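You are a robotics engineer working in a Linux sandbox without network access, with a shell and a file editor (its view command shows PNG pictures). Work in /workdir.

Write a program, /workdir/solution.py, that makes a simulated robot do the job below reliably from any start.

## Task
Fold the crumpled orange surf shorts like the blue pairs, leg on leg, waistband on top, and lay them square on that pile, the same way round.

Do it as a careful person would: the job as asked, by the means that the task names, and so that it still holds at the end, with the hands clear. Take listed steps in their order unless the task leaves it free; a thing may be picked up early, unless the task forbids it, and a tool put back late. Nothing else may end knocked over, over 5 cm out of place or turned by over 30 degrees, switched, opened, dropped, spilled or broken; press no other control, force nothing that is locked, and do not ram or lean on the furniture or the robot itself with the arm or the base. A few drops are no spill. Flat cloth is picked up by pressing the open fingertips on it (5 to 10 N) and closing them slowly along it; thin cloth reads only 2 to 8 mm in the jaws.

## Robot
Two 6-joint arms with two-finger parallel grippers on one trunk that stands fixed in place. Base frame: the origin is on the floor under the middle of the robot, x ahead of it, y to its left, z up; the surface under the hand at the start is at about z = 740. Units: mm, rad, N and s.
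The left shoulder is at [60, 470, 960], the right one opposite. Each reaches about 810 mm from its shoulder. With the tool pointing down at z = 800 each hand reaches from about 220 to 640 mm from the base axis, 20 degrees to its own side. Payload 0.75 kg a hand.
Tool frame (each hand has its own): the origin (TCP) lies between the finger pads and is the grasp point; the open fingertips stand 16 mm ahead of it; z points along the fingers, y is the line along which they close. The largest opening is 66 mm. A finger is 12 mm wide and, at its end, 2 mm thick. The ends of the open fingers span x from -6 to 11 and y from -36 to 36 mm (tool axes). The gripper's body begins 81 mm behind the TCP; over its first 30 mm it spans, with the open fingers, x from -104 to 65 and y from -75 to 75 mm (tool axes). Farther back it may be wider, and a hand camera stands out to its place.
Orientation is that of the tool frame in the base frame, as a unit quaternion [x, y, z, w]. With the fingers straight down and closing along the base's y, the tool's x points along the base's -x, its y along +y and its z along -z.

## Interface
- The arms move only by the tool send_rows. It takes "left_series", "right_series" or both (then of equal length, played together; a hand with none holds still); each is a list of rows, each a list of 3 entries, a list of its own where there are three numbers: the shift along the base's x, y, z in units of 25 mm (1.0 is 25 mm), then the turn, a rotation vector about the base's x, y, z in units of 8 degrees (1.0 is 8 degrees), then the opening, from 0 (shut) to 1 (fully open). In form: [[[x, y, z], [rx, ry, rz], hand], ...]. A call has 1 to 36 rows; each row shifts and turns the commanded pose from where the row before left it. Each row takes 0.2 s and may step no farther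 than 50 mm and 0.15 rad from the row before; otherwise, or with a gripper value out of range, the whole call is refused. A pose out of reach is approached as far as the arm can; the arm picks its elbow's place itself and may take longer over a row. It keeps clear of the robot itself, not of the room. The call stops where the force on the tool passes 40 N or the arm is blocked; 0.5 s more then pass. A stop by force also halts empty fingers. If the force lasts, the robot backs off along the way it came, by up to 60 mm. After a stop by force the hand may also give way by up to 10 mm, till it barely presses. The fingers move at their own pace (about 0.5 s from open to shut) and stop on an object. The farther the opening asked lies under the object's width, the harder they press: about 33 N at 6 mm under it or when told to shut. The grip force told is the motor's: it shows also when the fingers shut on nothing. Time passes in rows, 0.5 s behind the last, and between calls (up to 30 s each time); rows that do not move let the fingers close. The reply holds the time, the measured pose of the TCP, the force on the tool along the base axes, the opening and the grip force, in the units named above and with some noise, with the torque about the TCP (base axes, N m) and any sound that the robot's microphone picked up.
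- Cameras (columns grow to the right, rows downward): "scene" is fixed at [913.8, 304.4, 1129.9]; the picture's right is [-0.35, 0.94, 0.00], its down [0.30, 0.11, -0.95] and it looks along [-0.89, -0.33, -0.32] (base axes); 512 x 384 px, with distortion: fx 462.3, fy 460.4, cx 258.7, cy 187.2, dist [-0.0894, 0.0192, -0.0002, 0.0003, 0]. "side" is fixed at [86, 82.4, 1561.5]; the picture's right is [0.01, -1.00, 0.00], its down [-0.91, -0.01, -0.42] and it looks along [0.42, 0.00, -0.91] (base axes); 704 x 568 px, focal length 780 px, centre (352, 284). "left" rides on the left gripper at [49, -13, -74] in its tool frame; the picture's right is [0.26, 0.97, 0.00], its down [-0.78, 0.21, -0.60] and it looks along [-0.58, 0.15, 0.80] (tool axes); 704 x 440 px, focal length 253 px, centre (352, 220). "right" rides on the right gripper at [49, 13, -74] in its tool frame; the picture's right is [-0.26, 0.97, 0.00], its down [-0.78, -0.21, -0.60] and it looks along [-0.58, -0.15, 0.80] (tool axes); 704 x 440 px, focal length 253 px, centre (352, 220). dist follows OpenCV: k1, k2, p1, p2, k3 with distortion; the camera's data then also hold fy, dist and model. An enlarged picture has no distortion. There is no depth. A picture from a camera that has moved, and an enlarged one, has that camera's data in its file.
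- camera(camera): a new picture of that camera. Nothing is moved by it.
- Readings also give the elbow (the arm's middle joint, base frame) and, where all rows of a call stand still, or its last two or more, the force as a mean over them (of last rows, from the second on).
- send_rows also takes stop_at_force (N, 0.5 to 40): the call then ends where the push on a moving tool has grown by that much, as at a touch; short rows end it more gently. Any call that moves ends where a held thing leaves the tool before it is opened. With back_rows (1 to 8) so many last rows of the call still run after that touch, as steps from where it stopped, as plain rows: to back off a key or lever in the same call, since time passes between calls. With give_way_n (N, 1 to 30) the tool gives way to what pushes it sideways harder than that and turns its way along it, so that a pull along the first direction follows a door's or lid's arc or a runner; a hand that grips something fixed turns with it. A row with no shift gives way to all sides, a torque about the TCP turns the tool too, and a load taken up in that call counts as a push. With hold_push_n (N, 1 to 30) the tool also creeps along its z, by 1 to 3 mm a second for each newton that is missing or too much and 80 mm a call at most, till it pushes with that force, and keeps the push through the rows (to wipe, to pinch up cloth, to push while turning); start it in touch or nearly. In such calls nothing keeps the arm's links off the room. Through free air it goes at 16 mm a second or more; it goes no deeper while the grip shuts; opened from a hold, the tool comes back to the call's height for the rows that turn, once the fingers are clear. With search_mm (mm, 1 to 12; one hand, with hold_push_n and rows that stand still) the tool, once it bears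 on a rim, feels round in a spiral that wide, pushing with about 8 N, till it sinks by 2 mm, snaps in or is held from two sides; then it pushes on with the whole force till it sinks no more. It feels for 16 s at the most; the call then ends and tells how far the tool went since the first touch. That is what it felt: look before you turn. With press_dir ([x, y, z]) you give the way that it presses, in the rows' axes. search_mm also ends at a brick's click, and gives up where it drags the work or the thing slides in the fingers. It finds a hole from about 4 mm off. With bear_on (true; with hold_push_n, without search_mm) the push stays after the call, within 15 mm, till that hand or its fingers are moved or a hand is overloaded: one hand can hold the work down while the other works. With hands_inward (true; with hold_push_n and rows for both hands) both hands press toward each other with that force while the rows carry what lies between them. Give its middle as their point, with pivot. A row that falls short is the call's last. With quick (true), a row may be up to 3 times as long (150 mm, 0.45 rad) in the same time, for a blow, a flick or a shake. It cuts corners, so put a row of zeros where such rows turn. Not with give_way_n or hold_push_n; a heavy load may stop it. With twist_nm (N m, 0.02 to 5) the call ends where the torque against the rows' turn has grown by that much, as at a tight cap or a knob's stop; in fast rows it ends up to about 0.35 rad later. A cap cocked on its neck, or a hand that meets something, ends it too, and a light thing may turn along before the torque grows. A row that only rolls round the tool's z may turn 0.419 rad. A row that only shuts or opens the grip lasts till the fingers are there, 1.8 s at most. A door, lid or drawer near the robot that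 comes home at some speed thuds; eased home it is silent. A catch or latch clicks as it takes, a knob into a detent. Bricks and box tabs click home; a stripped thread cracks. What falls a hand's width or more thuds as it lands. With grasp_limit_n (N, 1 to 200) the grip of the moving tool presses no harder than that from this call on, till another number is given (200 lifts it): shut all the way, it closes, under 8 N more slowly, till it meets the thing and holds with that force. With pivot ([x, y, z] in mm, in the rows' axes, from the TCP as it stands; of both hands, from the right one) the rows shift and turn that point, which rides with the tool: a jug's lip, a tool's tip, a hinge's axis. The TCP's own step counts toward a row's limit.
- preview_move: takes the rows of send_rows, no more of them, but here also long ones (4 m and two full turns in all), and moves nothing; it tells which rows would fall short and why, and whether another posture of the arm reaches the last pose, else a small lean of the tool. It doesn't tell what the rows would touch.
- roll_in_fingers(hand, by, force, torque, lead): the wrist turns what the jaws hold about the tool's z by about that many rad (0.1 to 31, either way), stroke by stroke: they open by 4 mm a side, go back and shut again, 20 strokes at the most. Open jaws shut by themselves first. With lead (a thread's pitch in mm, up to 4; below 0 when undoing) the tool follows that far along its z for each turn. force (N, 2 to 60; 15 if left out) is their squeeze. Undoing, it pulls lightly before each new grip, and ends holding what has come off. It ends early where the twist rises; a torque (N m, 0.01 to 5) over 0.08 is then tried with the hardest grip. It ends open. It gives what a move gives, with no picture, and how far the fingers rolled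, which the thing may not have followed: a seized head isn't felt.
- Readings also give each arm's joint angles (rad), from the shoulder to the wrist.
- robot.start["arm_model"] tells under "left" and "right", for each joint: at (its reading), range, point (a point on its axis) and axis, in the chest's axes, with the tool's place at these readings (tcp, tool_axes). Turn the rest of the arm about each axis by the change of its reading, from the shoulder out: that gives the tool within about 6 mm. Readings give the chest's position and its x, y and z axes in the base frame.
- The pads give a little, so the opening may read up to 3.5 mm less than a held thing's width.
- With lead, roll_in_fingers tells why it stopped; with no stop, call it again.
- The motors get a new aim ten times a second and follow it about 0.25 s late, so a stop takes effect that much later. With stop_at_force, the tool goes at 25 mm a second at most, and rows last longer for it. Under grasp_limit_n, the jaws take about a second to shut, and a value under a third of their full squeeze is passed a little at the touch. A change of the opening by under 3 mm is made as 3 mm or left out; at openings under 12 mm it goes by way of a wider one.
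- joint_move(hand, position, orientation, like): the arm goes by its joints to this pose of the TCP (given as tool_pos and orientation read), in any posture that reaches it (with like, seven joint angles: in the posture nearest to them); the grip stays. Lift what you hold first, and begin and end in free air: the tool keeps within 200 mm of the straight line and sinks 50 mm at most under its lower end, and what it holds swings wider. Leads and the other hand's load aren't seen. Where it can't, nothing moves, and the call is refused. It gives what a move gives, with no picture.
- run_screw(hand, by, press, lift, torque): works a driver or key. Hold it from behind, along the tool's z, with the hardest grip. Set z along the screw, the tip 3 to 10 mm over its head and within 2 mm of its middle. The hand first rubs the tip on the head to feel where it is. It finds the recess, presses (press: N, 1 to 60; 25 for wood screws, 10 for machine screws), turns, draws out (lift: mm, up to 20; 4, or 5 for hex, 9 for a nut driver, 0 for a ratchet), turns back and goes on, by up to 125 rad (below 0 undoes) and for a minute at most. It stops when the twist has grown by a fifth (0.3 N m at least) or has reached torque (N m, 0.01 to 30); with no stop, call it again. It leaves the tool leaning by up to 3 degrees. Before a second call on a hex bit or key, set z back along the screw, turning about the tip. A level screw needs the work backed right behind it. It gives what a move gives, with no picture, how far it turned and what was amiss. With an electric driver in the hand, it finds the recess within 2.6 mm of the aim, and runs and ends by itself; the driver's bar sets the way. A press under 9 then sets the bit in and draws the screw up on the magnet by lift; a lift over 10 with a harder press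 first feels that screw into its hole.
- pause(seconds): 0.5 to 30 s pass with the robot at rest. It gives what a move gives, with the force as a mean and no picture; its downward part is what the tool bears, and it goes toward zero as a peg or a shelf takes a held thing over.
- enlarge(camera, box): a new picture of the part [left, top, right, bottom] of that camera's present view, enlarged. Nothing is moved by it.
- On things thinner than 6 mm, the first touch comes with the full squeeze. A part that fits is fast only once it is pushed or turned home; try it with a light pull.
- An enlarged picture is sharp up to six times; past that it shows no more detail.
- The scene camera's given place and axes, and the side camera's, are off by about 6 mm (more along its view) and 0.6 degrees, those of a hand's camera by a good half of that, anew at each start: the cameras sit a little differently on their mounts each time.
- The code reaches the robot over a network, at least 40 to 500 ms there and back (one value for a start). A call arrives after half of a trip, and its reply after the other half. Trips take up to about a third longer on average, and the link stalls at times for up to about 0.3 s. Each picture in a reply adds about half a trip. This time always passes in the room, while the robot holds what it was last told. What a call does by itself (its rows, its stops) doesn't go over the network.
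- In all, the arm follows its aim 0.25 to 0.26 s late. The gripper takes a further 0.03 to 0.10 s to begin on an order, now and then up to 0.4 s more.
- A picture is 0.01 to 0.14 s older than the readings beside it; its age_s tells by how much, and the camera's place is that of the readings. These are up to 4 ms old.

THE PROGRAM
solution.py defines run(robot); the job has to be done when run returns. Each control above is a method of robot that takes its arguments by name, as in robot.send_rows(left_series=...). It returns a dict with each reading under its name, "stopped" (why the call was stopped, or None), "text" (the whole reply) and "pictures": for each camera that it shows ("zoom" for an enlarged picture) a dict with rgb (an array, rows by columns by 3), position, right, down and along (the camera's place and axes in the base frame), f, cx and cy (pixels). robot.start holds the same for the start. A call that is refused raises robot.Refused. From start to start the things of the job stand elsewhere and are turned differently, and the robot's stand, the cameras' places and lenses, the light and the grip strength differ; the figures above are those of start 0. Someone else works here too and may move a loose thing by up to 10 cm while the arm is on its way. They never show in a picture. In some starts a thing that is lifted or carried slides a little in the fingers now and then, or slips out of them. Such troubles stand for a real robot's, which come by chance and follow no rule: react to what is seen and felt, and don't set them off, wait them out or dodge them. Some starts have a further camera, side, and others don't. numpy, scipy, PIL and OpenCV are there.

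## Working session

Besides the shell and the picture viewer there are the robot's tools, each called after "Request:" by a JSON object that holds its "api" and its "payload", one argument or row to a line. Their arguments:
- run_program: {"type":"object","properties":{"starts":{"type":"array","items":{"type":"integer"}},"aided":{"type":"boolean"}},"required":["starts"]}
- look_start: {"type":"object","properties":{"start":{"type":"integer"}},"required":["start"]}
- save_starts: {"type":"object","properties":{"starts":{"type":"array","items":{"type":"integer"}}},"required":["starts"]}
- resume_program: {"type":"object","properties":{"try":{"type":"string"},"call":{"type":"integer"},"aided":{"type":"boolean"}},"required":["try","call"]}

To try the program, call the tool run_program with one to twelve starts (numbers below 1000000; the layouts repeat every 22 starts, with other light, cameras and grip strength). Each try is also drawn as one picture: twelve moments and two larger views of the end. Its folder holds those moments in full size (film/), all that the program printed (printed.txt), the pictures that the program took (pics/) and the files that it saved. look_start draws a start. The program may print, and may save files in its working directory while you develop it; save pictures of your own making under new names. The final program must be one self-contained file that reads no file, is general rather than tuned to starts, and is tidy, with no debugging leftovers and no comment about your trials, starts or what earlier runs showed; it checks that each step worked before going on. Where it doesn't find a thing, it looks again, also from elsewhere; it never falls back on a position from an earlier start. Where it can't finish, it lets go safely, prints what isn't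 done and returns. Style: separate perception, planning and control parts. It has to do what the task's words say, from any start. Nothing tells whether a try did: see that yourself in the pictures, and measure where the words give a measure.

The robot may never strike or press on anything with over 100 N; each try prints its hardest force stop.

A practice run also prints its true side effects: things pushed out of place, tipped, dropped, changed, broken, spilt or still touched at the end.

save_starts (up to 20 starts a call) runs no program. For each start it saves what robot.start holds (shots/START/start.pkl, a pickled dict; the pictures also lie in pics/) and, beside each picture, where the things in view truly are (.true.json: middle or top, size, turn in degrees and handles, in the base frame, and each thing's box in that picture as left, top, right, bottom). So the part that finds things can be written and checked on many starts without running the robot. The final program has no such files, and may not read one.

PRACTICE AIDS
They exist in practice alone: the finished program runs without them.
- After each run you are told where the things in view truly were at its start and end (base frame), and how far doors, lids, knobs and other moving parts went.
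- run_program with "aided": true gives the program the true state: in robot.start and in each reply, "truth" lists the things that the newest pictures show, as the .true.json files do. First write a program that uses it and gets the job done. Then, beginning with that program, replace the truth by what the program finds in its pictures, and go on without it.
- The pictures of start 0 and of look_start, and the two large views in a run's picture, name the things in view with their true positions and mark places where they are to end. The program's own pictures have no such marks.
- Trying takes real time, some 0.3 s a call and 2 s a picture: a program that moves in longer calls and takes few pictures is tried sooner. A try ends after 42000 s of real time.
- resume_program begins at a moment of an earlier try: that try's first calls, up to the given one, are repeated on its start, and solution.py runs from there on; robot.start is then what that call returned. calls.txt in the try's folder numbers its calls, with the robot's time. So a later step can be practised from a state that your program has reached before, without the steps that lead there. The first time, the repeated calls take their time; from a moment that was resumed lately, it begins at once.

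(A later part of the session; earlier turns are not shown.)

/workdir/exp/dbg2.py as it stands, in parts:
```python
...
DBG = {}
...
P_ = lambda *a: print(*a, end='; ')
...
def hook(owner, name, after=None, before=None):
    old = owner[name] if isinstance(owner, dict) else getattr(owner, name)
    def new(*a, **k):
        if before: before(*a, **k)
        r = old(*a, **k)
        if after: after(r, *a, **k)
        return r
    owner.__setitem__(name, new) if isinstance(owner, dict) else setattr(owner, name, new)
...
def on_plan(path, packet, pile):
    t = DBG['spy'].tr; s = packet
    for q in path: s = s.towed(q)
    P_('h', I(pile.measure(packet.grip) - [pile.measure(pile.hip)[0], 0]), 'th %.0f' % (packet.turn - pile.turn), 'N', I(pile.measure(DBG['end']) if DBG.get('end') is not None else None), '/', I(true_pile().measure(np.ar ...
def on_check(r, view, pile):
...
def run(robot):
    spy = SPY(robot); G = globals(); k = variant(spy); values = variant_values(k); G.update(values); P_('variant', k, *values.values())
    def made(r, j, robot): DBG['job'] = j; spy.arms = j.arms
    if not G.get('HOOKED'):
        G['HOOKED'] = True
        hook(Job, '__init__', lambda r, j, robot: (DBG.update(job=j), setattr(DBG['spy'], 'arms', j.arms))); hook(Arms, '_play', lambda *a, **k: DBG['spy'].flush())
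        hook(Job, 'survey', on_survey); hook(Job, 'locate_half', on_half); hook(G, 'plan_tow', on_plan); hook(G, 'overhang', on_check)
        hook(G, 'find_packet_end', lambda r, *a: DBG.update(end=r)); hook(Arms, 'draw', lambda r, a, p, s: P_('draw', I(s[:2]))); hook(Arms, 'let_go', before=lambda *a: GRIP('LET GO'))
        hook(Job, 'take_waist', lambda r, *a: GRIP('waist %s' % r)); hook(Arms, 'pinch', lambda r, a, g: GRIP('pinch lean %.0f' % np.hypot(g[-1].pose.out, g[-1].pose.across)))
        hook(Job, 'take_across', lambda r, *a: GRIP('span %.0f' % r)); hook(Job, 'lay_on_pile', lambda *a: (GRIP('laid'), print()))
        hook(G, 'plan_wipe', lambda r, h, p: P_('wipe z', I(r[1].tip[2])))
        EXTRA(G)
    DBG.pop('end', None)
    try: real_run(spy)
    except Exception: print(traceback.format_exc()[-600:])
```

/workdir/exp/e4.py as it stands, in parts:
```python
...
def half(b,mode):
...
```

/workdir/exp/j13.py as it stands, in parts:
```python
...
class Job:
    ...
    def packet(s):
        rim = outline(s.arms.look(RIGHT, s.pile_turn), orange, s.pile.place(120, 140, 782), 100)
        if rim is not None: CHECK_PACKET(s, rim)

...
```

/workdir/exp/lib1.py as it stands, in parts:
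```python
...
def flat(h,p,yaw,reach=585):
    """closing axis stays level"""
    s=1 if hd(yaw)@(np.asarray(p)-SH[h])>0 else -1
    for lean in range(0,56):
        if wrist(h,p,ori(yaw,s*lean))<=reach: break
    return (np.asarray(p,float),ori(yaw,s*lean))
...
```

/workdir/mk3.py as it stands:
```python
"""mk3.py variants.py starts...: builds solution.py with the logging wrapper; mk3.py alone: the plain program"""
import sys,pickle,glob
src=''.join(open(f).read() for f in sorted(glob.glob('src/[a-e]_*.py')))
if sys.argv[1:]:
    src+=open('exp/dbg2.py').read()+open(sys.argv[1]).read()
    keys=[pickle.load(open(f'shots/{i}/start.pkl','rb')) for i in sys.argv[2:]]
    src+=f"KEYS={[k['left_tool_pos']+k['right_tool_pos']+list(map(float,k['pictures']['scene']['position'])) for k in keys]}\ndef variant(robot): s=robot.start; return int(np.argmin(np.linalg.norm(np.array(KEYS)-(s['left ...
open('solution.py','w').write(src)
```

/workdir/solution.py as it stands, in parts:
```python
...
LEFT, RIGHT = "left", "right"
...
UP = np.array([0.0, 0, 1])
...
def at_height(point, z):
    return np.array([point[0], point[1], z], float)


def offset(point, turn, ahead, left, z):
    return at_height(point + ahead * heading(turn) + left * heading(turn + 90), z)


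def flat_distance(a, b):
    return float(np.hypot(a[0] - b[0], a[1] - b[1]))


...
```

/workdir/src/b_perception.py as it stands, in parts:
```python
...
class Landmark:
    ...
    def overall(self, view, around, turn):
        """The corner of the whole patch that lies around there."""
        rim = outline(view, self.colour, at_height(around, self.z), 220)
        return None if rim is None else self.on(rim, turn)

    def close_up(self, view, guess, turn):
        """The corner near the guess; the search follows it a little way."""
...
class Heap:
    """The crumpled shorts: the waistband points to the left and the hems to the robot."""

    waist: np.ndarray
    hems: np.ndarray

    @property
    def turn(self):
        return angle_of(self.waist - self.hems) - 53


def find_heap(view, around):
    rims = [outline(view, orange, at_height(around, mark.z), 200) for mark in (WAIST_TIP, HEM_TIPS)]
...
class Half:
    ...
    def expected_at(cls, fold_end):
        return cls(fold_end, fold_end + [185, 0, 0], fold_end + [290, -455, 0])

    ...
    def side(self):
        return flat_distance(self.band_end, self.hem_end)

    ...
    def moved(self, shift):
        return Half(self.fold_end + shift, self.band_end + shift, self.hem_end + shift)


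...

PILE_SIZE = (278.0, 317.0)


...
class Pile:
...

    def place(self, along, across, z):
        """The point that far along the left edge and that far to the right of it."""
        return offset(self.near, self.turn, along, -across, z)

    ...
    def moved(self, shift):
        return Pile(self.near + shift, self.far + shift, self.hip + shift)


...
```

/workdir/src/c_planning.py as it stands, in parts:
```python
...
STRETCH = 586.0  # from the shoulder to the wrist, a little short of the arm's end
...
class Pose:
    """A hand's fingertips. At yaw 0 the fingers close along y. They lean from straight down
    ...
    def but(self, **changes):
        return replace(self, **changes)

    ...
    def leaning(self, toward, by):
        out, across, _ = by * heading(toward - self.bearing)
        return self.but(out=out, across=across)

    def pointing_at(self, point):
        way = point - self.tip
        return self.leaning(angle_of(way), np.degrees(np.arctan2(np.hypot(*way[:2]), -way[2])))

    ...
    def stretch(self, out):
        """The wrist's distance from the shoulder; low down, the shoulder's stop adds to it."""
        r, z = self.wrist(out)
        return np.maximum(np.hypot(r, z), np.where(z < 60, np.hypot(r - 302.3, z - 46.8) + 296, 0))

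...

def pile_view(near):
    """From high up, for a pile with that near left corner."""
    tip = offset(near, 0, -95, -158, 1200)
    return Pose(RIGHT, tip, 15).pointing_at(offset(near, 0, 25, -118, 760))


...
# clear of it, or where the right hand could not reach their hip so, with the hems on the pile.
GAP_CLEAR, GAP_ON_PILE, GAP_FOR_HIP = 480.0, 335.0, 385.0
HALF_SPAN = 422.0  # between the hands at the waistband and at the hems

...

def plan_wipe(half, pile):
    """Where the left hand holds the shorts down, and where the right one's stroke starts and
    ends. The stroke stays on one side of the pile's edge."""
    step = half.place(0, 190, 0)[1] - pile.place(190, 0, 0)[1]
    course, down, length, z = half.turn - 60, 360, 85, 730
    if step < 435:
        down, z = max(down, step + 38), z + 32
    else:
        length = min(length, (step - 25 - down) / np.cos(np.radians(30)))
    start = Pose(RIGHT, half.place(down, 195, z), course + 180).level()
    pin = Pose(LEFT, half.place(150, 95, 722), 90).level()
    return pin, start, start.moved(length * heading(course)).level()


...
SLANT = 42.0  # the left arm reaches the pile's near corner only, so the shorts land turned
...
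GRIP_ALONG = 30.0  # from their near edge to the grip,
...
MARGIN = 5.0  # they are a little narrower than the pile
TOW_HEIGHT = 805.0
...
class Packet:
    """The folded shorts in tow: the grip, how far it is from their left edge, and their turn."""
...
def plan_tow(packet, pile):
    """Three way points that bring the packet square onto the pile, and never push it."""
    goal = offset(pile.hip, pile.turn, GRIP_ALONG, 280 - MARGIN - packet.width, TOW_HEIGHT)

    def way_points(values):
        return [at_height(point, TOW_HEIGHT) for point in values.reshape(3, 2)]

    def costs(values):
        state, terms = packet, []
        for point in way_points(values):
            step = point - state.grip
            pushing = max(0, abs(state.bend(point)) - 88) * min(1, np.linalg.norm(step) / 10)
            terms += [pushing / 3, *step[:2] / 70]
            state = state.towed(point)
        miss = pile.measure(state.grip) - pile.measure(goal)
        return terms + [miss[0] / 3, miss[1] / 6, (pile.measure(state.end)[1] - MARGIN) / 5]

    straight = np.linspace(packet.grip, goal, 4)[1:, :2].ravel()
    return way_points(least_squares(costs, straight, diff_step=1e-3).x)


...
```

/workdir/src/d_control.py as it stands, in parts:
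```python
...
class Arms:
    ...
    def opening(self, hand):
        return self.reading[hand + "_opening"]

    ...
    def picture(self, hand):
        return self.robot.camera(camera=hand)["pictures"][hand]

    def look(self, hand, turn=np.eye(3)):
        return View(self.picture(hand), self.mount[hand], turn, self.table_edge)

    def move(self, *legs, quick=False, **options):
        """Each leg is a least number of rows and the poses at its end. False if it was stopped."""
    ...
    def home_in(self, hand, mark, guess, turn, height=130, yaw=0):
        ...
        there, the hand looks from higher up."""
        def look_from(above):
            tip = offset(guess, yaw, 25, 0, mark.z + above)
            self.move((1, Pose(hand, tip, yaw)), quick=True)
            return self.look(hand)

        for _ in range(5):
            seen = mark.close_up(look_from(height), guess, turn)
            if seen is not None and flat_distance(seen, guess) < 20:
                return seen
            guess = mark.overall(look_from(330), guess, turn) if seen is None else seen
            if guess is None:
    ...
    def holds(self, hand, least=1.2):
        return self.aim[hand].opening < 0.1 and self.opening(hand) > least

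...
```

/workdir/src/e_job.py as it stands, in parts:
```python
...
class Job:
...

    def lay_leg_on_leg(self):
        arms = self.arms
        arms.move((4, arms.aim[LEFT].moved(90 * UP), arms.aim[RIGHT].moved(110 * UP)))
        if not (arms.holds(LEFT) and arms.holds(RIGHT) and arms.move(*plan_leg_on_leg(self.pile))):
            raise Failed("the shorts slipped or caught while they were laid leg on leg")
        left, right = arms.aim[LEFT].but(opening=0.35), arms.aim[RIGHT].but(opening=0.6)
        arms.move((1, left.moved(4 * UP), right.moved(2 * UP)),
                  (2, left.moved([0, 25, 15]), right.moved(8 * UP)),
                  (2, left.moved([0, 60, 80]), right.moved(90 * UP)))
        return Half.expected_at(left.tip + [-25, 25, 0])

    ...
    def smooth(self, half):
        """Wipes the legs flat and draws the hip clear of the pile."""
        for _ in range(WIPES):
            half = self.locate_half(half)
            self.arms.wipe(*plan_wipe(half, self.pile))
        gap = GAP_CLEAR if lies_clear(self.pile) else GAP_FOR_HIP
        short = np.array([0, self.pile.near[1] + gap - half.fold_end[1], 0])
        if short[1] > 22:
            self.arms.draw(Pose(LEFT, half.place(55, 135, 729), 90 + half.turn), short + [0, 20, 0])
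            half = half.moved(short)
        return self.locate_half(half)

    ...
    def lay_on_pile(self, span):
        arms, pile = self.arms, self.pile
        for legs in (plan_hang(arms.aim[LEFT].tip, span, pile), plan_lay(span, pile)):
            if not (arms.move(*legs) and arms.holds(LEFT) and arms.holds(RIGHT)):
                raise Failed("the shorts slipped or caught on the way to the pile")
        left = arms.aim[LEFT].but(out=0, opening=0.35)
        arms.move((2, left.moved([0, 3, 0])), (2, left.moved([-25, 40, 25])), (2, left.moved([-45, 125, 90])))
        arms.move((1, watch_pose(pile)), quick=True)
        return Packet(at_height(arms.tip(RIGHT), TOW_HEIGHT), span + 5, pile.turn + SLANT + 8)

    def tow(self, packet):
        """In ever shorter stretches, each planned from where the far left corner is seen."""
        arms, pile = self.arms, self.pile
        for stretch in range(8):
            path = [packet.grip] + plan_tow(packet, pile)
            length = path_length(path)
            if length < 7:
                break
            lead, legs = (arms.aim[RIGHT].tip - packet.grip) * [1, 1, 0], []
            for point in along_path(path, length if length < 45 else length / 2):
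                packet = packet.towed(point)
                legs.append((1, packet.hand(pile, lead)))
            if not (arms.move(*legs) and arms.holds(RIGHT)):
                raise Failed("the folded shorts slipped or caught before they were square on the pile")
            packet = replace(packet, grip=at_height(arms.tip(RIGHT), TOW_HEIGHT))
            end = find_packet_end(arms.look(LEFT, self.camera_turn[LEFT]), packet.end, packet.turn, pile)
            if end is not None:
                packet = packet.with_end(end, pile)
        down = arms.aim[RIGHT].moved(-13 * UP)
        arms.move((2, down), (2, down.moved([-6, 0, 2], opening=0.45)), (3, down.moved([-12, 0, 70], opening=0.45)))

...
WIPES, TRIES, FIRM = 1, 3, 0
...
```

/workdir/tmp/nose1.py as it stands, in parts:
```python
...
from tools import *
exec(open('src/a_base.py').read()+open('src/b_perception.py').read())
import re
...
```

View /workdir/tmp/a2.png

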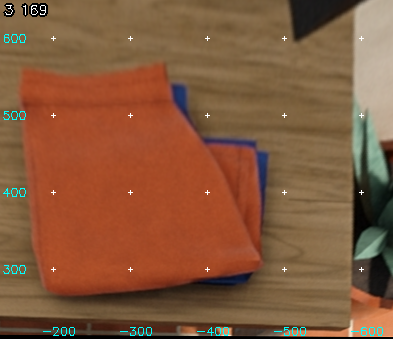

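```bash
cd /workdir; grep -n "HALF_VIEW =" runs/034_start0/solution.py; cp -r src tmp/src_036; python - <<'E'
import re
def sub(f,a,b):
    s=open(f).read(); assert s.count(a)==1,(f,a,s.count(a)); open(f,'w').write(s.replace(a,b))
P='src/c_planning.py'; C='src/d_control.py'; J='src/e_job.py'; B='src/b_perception.py'
sub(P,'''def pile_view(near):''','''def sighting(hand, spot, yaw, distance, behind):
    """The pose from which the spot shows that far ahead of the fingertips and that far behind
    them, on the camera's side. The hand leans no more than it must."""
    pose = Pose(hand, spot, yaw)
    for out in range(60):
        pose = pose.but(out=out)
        pose = pose.but(tip=spot - pose.axes @ [behind, 0, distance])
        if pose.stretch(out) <= STRETCH:
            break
    return pose


def pile_view(near):''')
sub(C,'''        def look_from(above):
            tip = offset(guess, yaw, 25, 0, mark.z + above)
            self.move((1, Pose(hand, tip, yaw)), quick=True)
            return self.look(hand)

        for _ in range(5):
            seen = mark.close_up(look_from(height), guess, turn)
            if seen is not None and flat_distance(seen, guess) < 20:
                return seen
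            guess = mark.overall(look_from(330), guess, turn) if seen is None else seen''','''        def look_from(distance, behind):
            self.move((1, sighting(hand, at_height(guess, mark.z), yaw, distance, behind)), quick=True)
            return self.look(hand)

        for _ in range(5):
            seen = mark.close_up(look_from(height, 25), guess, turn)
            if seen is not None and flat_distance(seen, guess) < 20:
                return seen
            guess = mark.overall(look_from(330, -60), guess, turn) if seen is None else seen''')
sub(B,"fold_end + [290, -455, 0]","fold_end + [255, -455, 0]")
sub(B,'''    def place(self, along, across, z):''','''    @property
    def hip_error(self):
        """How far off the right hand reads at that corner, turned as it is when it tows."""
        return self.hip - self.place(0, PILE_HIP_ACROSS, self.hip[2])

    def place(self, along, across, z):''')
sub(B,"PILE_SIZE = (278.0, 317.0)","PILE_SIZE = (278.0, 317.0)\nPILE_HIP_ACROSS = 280.0")
sub(P,"goal = offset(pile.hip, pile.turn, GRIP_ALONG, 280 - MARGIN - packet.width, TOW_HEIGHT)","goal = pile.place(GRIP_ALONG, MARGIN + packet.width, TOW_HEIGHT)")
sub(J,"return Packet(at_height(arms.tip(RIGHT), TOW_HEIGHT), span + 5, pile.turn + SLANT + 8)","return Packet(self.tow_grip(), span + 5, pile.turn + SLANT + 8)\n\n    def tow_grip(self):\n        return at_height(self.arms.tip(RIGHT) - self.pile.hip_error, TOW_HEIGHT)")
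sub(J,"grip=at_height(arms.tip(RIGHT), TOW_HEIGHT))\n            end","grip=self.tow_grip())\n            end")
s=open(P).read(); a=s.index('HALF_SPAN = '); b=s.index('def plan_wipe')
s=s[:a]+'''SLACK = 16.0  # pulled taut between the hands, the legs would pleat


def lies_clear(pile):
    return pile.near[1] + GAP_CLEAR + 0.9 * (pile.near[0] - 297) < 263


def hands_along(pile, span, out=250, z=1150, yaw=-90, aside=20):
    """The hands that carry the waistband and the hems, that far out from where they lay them."""
    x = min(pile.near[0] + 15 + out, 705)
    y = pile.near[1] - 18 + (GAP_CLEAR + aside if lies_clear(pile) else GAP_ON_PILE)
    return (Pose(LEFT, np.array([x, y, z]), yaw, opening=0).leaning(-90, 45),
            Pose(RIGHT, np.array([x, y - span, z + 25]), 85, opening=0))


def plan_leg_on_leg(pile, span):
    """Out, and down toward the robot, which draws the hanging shorts flat."""
    return [(rows, *hands_along(pile, span, *place)) for rows, *place in (
        (3, 385, 1085), (3, 350, 1000), (8, 85, 815, -70, 10), (4, 0, 760, -45, 0))]


'''+s[b:]
s=s.replace("GAP_CLEAR, GAP_ON_PILE, GAP_FOR_HIP = 480.0,","GAP_CLEAR, GAP_ON_PILE, GAP_FOR_HIP = 485.0,")
open(P,'w').write(s)
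sub(J,'''    def lay_leg_on_leg(self):
        arms = self.arms
        arms.move((4, arms.aim[LEFT].moved(90 * UP), arms.aim[RIGHT].moved(110 * UP)))
        if not (arms.holds(LEFT) and arms.holds(RIGHT) and arms.move(*plan_leg_on_leg(self.pile))):''','''    def hang_free(self):
        """Lifts the shorts and parts the hands till they are held back; how far apart that is."""
        arms = self.arms
        arms.move((4, arms.aim[LEFT].moved(90 * UP), arms.aim[RIGHT].moved(110 * UP)))
        for span in range(385, 460, 12):
            arms.move((1, *hands_along(self.pile, span)))
            reached = flat_distance(arms.tip(LEFT), arms.tip(RIGHT))
            if reached < span - 14:
                break
        return reached

    def lay_leg_on_leg(self):
        arms = self.arms
        span = self.hang_free() - SLACK
        if not (arms.holds(LEFT) and arms.holds(RIGHT) and arms.move(*plan_leg_on_leg(self.pile, span))):''')
sub(J,"        if short[1] > 22:","        if short[1] > 22 and not lies_clear(self.pile):")
sub(J,"        gap = GAP_CLEAR if lies_clear(self.pile) else GAP_FOR_HIP\n        short = np.array([0, self.pile.near[1] + gap - half.fold_end[1], 0])","        short = np.array([0, self.pile.near[1] + GAP_FOR_HIP - half.fold_end[1], 0])")
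E
cat > exp/v1.py <<'E'

def variant_values(k):
    return dict(WIPES=1, TRIES=2, FIRM=[0, 40][k % 2], SLACK=[6, 16, 28][k % 3])
def EXTRA(G):
    def wide(j, half):
        if DBG.get('wide', 0) < 2:
            DBG['wide'] = DBG.get('wide', 0) + 1; m = half.fold_end + [130, -230, 0]; a = j.arms
            a.move((1, Pose(RIGHT, np.array([m[0] - 230, m[1] - 40, 1200]), 15).pointing_at(m + [-140, 0, 0])), quick=True); a.picture(RIGHT)
    hook(Job, 'locate_half', before=wide)
    def span(*a, **k):
        a = DBG['job'].arms
        if a.aim[RIGHT].tip[2] > 1160 and a.aim[RIGHT].opening == 0 and a.aim[LEFT].opening == 0:
            P_('%.0f>%.0f F%.0f %.1f' % (flat_distance(a.aim[LEFT].tip, a.aim[RIGHT].tip), flat_distance(a.tip(LEFT), a.tip(RIGHT)), a.reading['right_force'][1] - a.reading['left_force'][1], a.opening(RIGHT)))
    hook(Arms, 'move', span)
E
sed -i "s/    DBG.pop('end', None)/    DBG.pop('end', None); DBG.pop('wide', None)/; s/I(pile.measure(packet.grip) - \[pile.measure(pile.hip)\[0\], 0\])/I(pile.measure(packet.grip))/" exp/dbg2.py; cat dry5.py
```

```text
680:HALF_VIEW = Pose(RIGHT, np.array([200., -120, 1220]), 15, 10, -15)
"""dry run of solution.py against a kinematic stub that draws flat outlines"""
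import sys,pickle,json,numpy as np,os,importlib.util,cv2,time
from scipy.spatial.transform import Rotation as Rot
sys.path.insert(0,'/workdir/exp'); import lib2
AX=np.array([[0.2565,0.9666,0.0],[-0.775,0.2062,-0.5974],[-0.5776,0.1525,0.8021]])
HEAP=[(455,264,768),(442,266,765),(415,270,768),(385,222,750),(330,175,745),(355,140,745),(305,135,750),(290,103,752),(300,88,750),(290,72,752),(300,60,750),(385,-10,760),(470,0,750),(572,-22,745),(604,78,742),(500,200,750)]
PILE=[(-139,158),(139,158),(139,-27),(61,-60),(61,-158),(-139,-110)]
class Stub:
    class Refused(Exception): pass
    def __init__(s,i):
        s.start=pickle.load(open(f'/workdir/shots/{i}/start.pkl','rb')); T=s.start['truth']=[t for c in ('side','scene','right') for t in json.load(open(f'/workdir/shots/{i}/pics/000_{c}.true.json'))['things']]; s.s=dict(s.start); s.s.pop('arm_model')
        s.t=[t for t in T if t['name'].startswith('orange')][0]; f,a=lib2.heap_frame(s.t); s.cloth=np.array([[*f(x,y),z] for x,y,z in HEAP])
        b=[t for t in T if 'blue' in t['name'] and t['centre'][2]>758] or [dict(name='blue',centre=[436,-410,764],yaw=-89)]; T+=b; s.pile=np.array([[x+b[0]['centre'][0],y+b[0]['centre'][1],768] for x,y in PILE]); s.k=0
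        s.fing={h:(np.asarray(s.start['pictures'][h]['rgb']).max(2)<70)&(np.arange(440)[:,None]>135) for h in('left','right')}; s.n=0
    def send_rows(s,**k):
        s.s=dict(s.s); n=0; s.n+=1; was=s.s['left_opening']
        for h in('left','right'):
            J=[]
            for r in k.get(h+'_series',[]):
                m=3 if k.get('quick') else 1
                assert np.linalg.norm(r[0])*25<=50*m and np.radians(np.linalg.norm(r[1])*8)<=.15*m and 0<=r[2]<=1
                p=np.array(s.s[h+'_tool_pos'])+np.array(r[0])*25; s.s[h+'_tool_pos']=p.tolist(); R=Rot.from_rotvec(np.radians(r[1])*8)*Rot.from_quat(s.s[h+'_orientation'])
                s.s[h+'_orientation']=R.as_quat().tolist(); s.s[h+'_opening']=max(5.6,r[2]*66); w,j=lib2.joints(h,p,R.as_matrix()); J.append([w,*j])
            n=max(n,len(J)); J=np.array(J)
            if len(J) and (J[:,0].max()>598.5 or np.abs(np.diff(J[:,1],prepend=J[0,1])).max()>(45 if k.get('quick') else 25) or J[:,2].max()>120 or J[:,2].min()<8 or np.abs(J[:,3]).max()>165): print('\n  PLAN',s.n,h,'reach %.0f'%J[:,0].max(),'q4',J[:,1].round(),'q5',J[:,2].min().round(),J[:,2].max().round(),'q6',J[:,3].min().round(),J[:,3].max().round())
        assert n<=36
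        if was<6 and s.s["left_opening"]>6:
            s.k+=1; x,y,_=s.s['left_tool_pos']
            if s.k==1: y-=45; s.cloth=np.array([(x-25,y,750),(x+160,y,750),(x+235,y-230,750),(x+265,y-455,750),(x-25,y-430,750)]); s.t=dict(s.t,own_corners=[[0,0,0]]*4,neck=[x,y,750]); s.pulled=False
            else: s.cloth=s.pile*[1,1,0]+[-15,20,782]; c=s.cloth.tolist(); s.t=dict(s.t,corners=c[:4],own_corners=[c[4],c[4],c[2],c[2]],neck=c[1])
        if s.k==0 and len(k.get('left_series',[]))>12 and 'right_series' not in k and not k.get('quick') and s.s['left_opening']>60: s.cloth=s.cloth+np.sum([r[0] for r in k['left_series']],0)*[25,25,0]
        if s.k==1 and not s.pulled and len(k.get('left_series',[]))>10 and 'right_series' not in k and not k.get('quick'): s.cloth=s.cloth+np.sum([r[0] for r in k['left_series']],0)*[25,25,0]; s.pulled=True
        s.s['time']=round(s.s['time']+n*.2+.7,1); return s.s
    def enlarge(s,**k): return {}
    def camera(s,camera):
        s.s['time']+=.3
        if camera not in('left','right'): return dict(truth=[s.t])
        R=Rot.from_quat(s.s[camera+'_orientation']).as_matrix(); m=np.array([1,1 if camera=='left' else -1,1]); A=AX*m*np.array([[m[1]],[1],[1]])@R.T; c=np.array(s.s[camera+'_tool_pos'])+R@(np.array([48.8,-12.8,-73.6])*m)
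        im=np.full((440,704,3),(165,125,85),np.uint8)
        for V,col in((s.pile,(40,80,170)),(s.cloth,(200,85,40))):
            X=np.concatenate([np.linspace(a,b,30) for a,b in zip(V,np.roll(V,-1,0))]); d=(X-c)@A.T; u=d[:,:2]/np.maximum(d[:,2:],5)*252.9+[351.5,219.5]; cv2.fillPoly(im,[np.round(u).astype(np.int32)],col)
        im[s.fing[camera]]=30
        if os.environ.get('SAVE'): cv2.imwrite(f'dry_{s.n}_{camera}.png',im[:,:,::-1])
        return dict(truth=[s.t],pictures={camera:dict(rgb=im,position=c,right=A[0],down=A[1],along=A[2],f=252.9,cx=352,cy=220)})
sp=importlib.util.spec_from_file_location('sol','/workdir/solution.py'); m=importlib.util.module_from_spec(sp); sys.modules['sol']=m; sp.loader.exec_module(m)
os.chdir('/workdir/tmp')
m.find_band_corner=lambda v,g,t,r:g
def feel(s,p): s.move((3,p)); s.move((3,p.moved([0,0,-25]))); return 740
m.Arms.feel_table=feel
m.find_packet_end=lambda v,g,t,p:g
for i in sys.argv[1:]:
    print('\n== start',i); t=time.process_time(); m.run(Stub(int(i))); print('cpu %.1f'%(time.process_time()-t))
```

```bash
cd /workdir; python mk3.py exp/v1.py 6 18 14 13 7 15 11 19 21 1 9 4 && python dry5.py 6 9 13 2>&1 | cut -c1-700
```

```text
== start 6
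variant 0 1 2 0 6; pile 294 -254 err 2 2, 2 -2, -2 12; waist True 5.6/0; pinch lean 0 5.6/0 5.6/0; 385>385 F-0 5.6; 397>397 F-0 5.6; 409>409 F-0 5.6; 421>421 F-0 5.6; 433>433 F-0 5.6; 445>445 F-0 5.6; 457>457 F-0 5.6; 
 half t74 turn -0 x 285 gap 497 W 3 186 O 456 291 side 465 | err N -24 4 W 472 242 O 247 -284 , 247 -284 dW 0 top 825; wipe z 730; 
 half t91 turn -0 x 285 gap 494 W 0 185 O 455 290 side 466 | err N -25 1 W 470 242 O 243 -285 , 243 -285 dW 0 top 825; pinch lean 14 5.6/0 5.6/0; span 182 5.6/0 5.6/0; laid 5.6/0; 
h 206 120 th 50 N None / 163 -432 L292; h 169 216 th 38 N 247 -80 / 266 -17 L150; h 97 226 th 21 N 258 -36 / 266 -17 L76; h 61 215 th 12 N 261 -18 / 266 -17 L38; h 28 196 th 3 N 262 -2 / 266 -17 L5; 
 over 19 -31 19 -21 true 12 -12 22 -20 off | box -12 -22, 266 -17, 263 168, 184 199 | O 183 297, O 183 297, W 263 168, W 263 168, N 266 -17 top 825 t 124.7; LET GO; Not done: the shorts lie folded on the pile, but off its near edge by 19 mm, far edge by -31 mm, left edge by 19 mm
cpu 2.3

== start 9
variant 10 1 2 0 16; pile 294 -154 err 1 4, 0 -1, -1 14; draw 0 -79; waist True 5.6/0; pinch lean 0 5.6/0 5.6/0; 385>385 F4 5.6; 397>397 F4 5.6; 409>409 F4 5.6; 421>421 F4 5.6; 433>433 F4 5.6; 445>445 F4 5.6; 457>457 F4 5.6; 
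 half t86 turn -1 x 284 gap 346 W 2 187 O 450 287 side 459 | err N -25 3 W 470 192 O 199 -282 , 199 -282 dW 0 top 825; wipe z 762; draw 0 59; 
 half t108 turn -1 x 283 gap 402 W -1 185 O 450 287 side 462 | err N -25 58 W 469 250 O 255 -281 , 255 -281 dW 0 top 825; pinch lean 18 5.6/0 5.6/0; span 182 5.6/0 5.6/0; laid 5.6/0; 
h 204 121 th 50 N None / 179 -453 L295; h 170 216 th 38 N 245 -81 / 266 -17 L151; h 98 226 th 21 N 256 -37 / 266 -17 L77; h 62 216 th 12 N 259 -19 / 266 -17 L39; h 28 197 th 3 N 261 -2 / 266 -17 L8; h 27 197 th 3 N 261 -2 / 266 -17 L12; h 27 198 th 3 N 260 -2 / 266 -17 L11; h 27 198 th 3 N 260 -2 / 266 -17 L13; 
 over 20 -29 18 -18 true 12 -12 22 -20 off | box -12 -22, 266 -17, 263 168, 184 199 | O 183 297, O 183 297, W 263 168, W 263 168, N 266 -17 top 825 t 146.5; LET GO; Not done: the shorts lie folded on the pile, but off its near edge by 20 mm, far edge by -29 mm, left edge by 18 mm
cpu 3.0

== start 13
variant 3 1 2 40 6; pile 344 -204 err 4 1, 4 -3, -4 10; draw -11 -142; waist True 5.6/0; pinch lean 0 5.6/0 5.6/0; 385>385 F0 5.6; 397>397 F0 5.6; 409>409 F0 5.6; 421>421 F0 5.6; 433>433 F0 5.6; 445>445 F0 5.6; 457>457 F0 5.6; 
 half t86 turn -1 x 337 gap 347 W 2 186 O 455 290 side 465 | err N -25 4 W 523 141 O 149 -335 , 149 -335 dW 0 top 825; wipe z 762; draw 0 58; 
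 half t109 turn -1 x 336 gap 402 W -1 185 O 455 290 side 467 | err N -26 59 W 522 198 O 204 -334 , 204 -334 dW 0 top 825; pinch lean 18 5.6/0 5.6/0; span 186 5.6/0 5.6/0; laid 5.6/0; 
h 212 123 th 50 N None / 221 -465 L285; h 167 220 th 36 N 251 -77 / 266 -17 L146; h 96 228 th 19 N 262 -34 / 266 -17 L74; h 61 218 th 11 N 264 -15 / 266 -17 L37; h 29 199 th 2 N 266 1 / 266 -17 L2; 
 over 20 -28 18 -19 true 12 -12 22 -20 off | box -12 -22, 266 -17, 263 168, 184 199 | O 183 297, O 183 297, W 263 168, W 263 168, N 266 -17 top 825 t 143.4; LET GO; Not done: the shorts lie folded on the pile, but off its near edge by 20 mm, far edge by -28 mm, left edge by 18 mm
cpu 2.9
```

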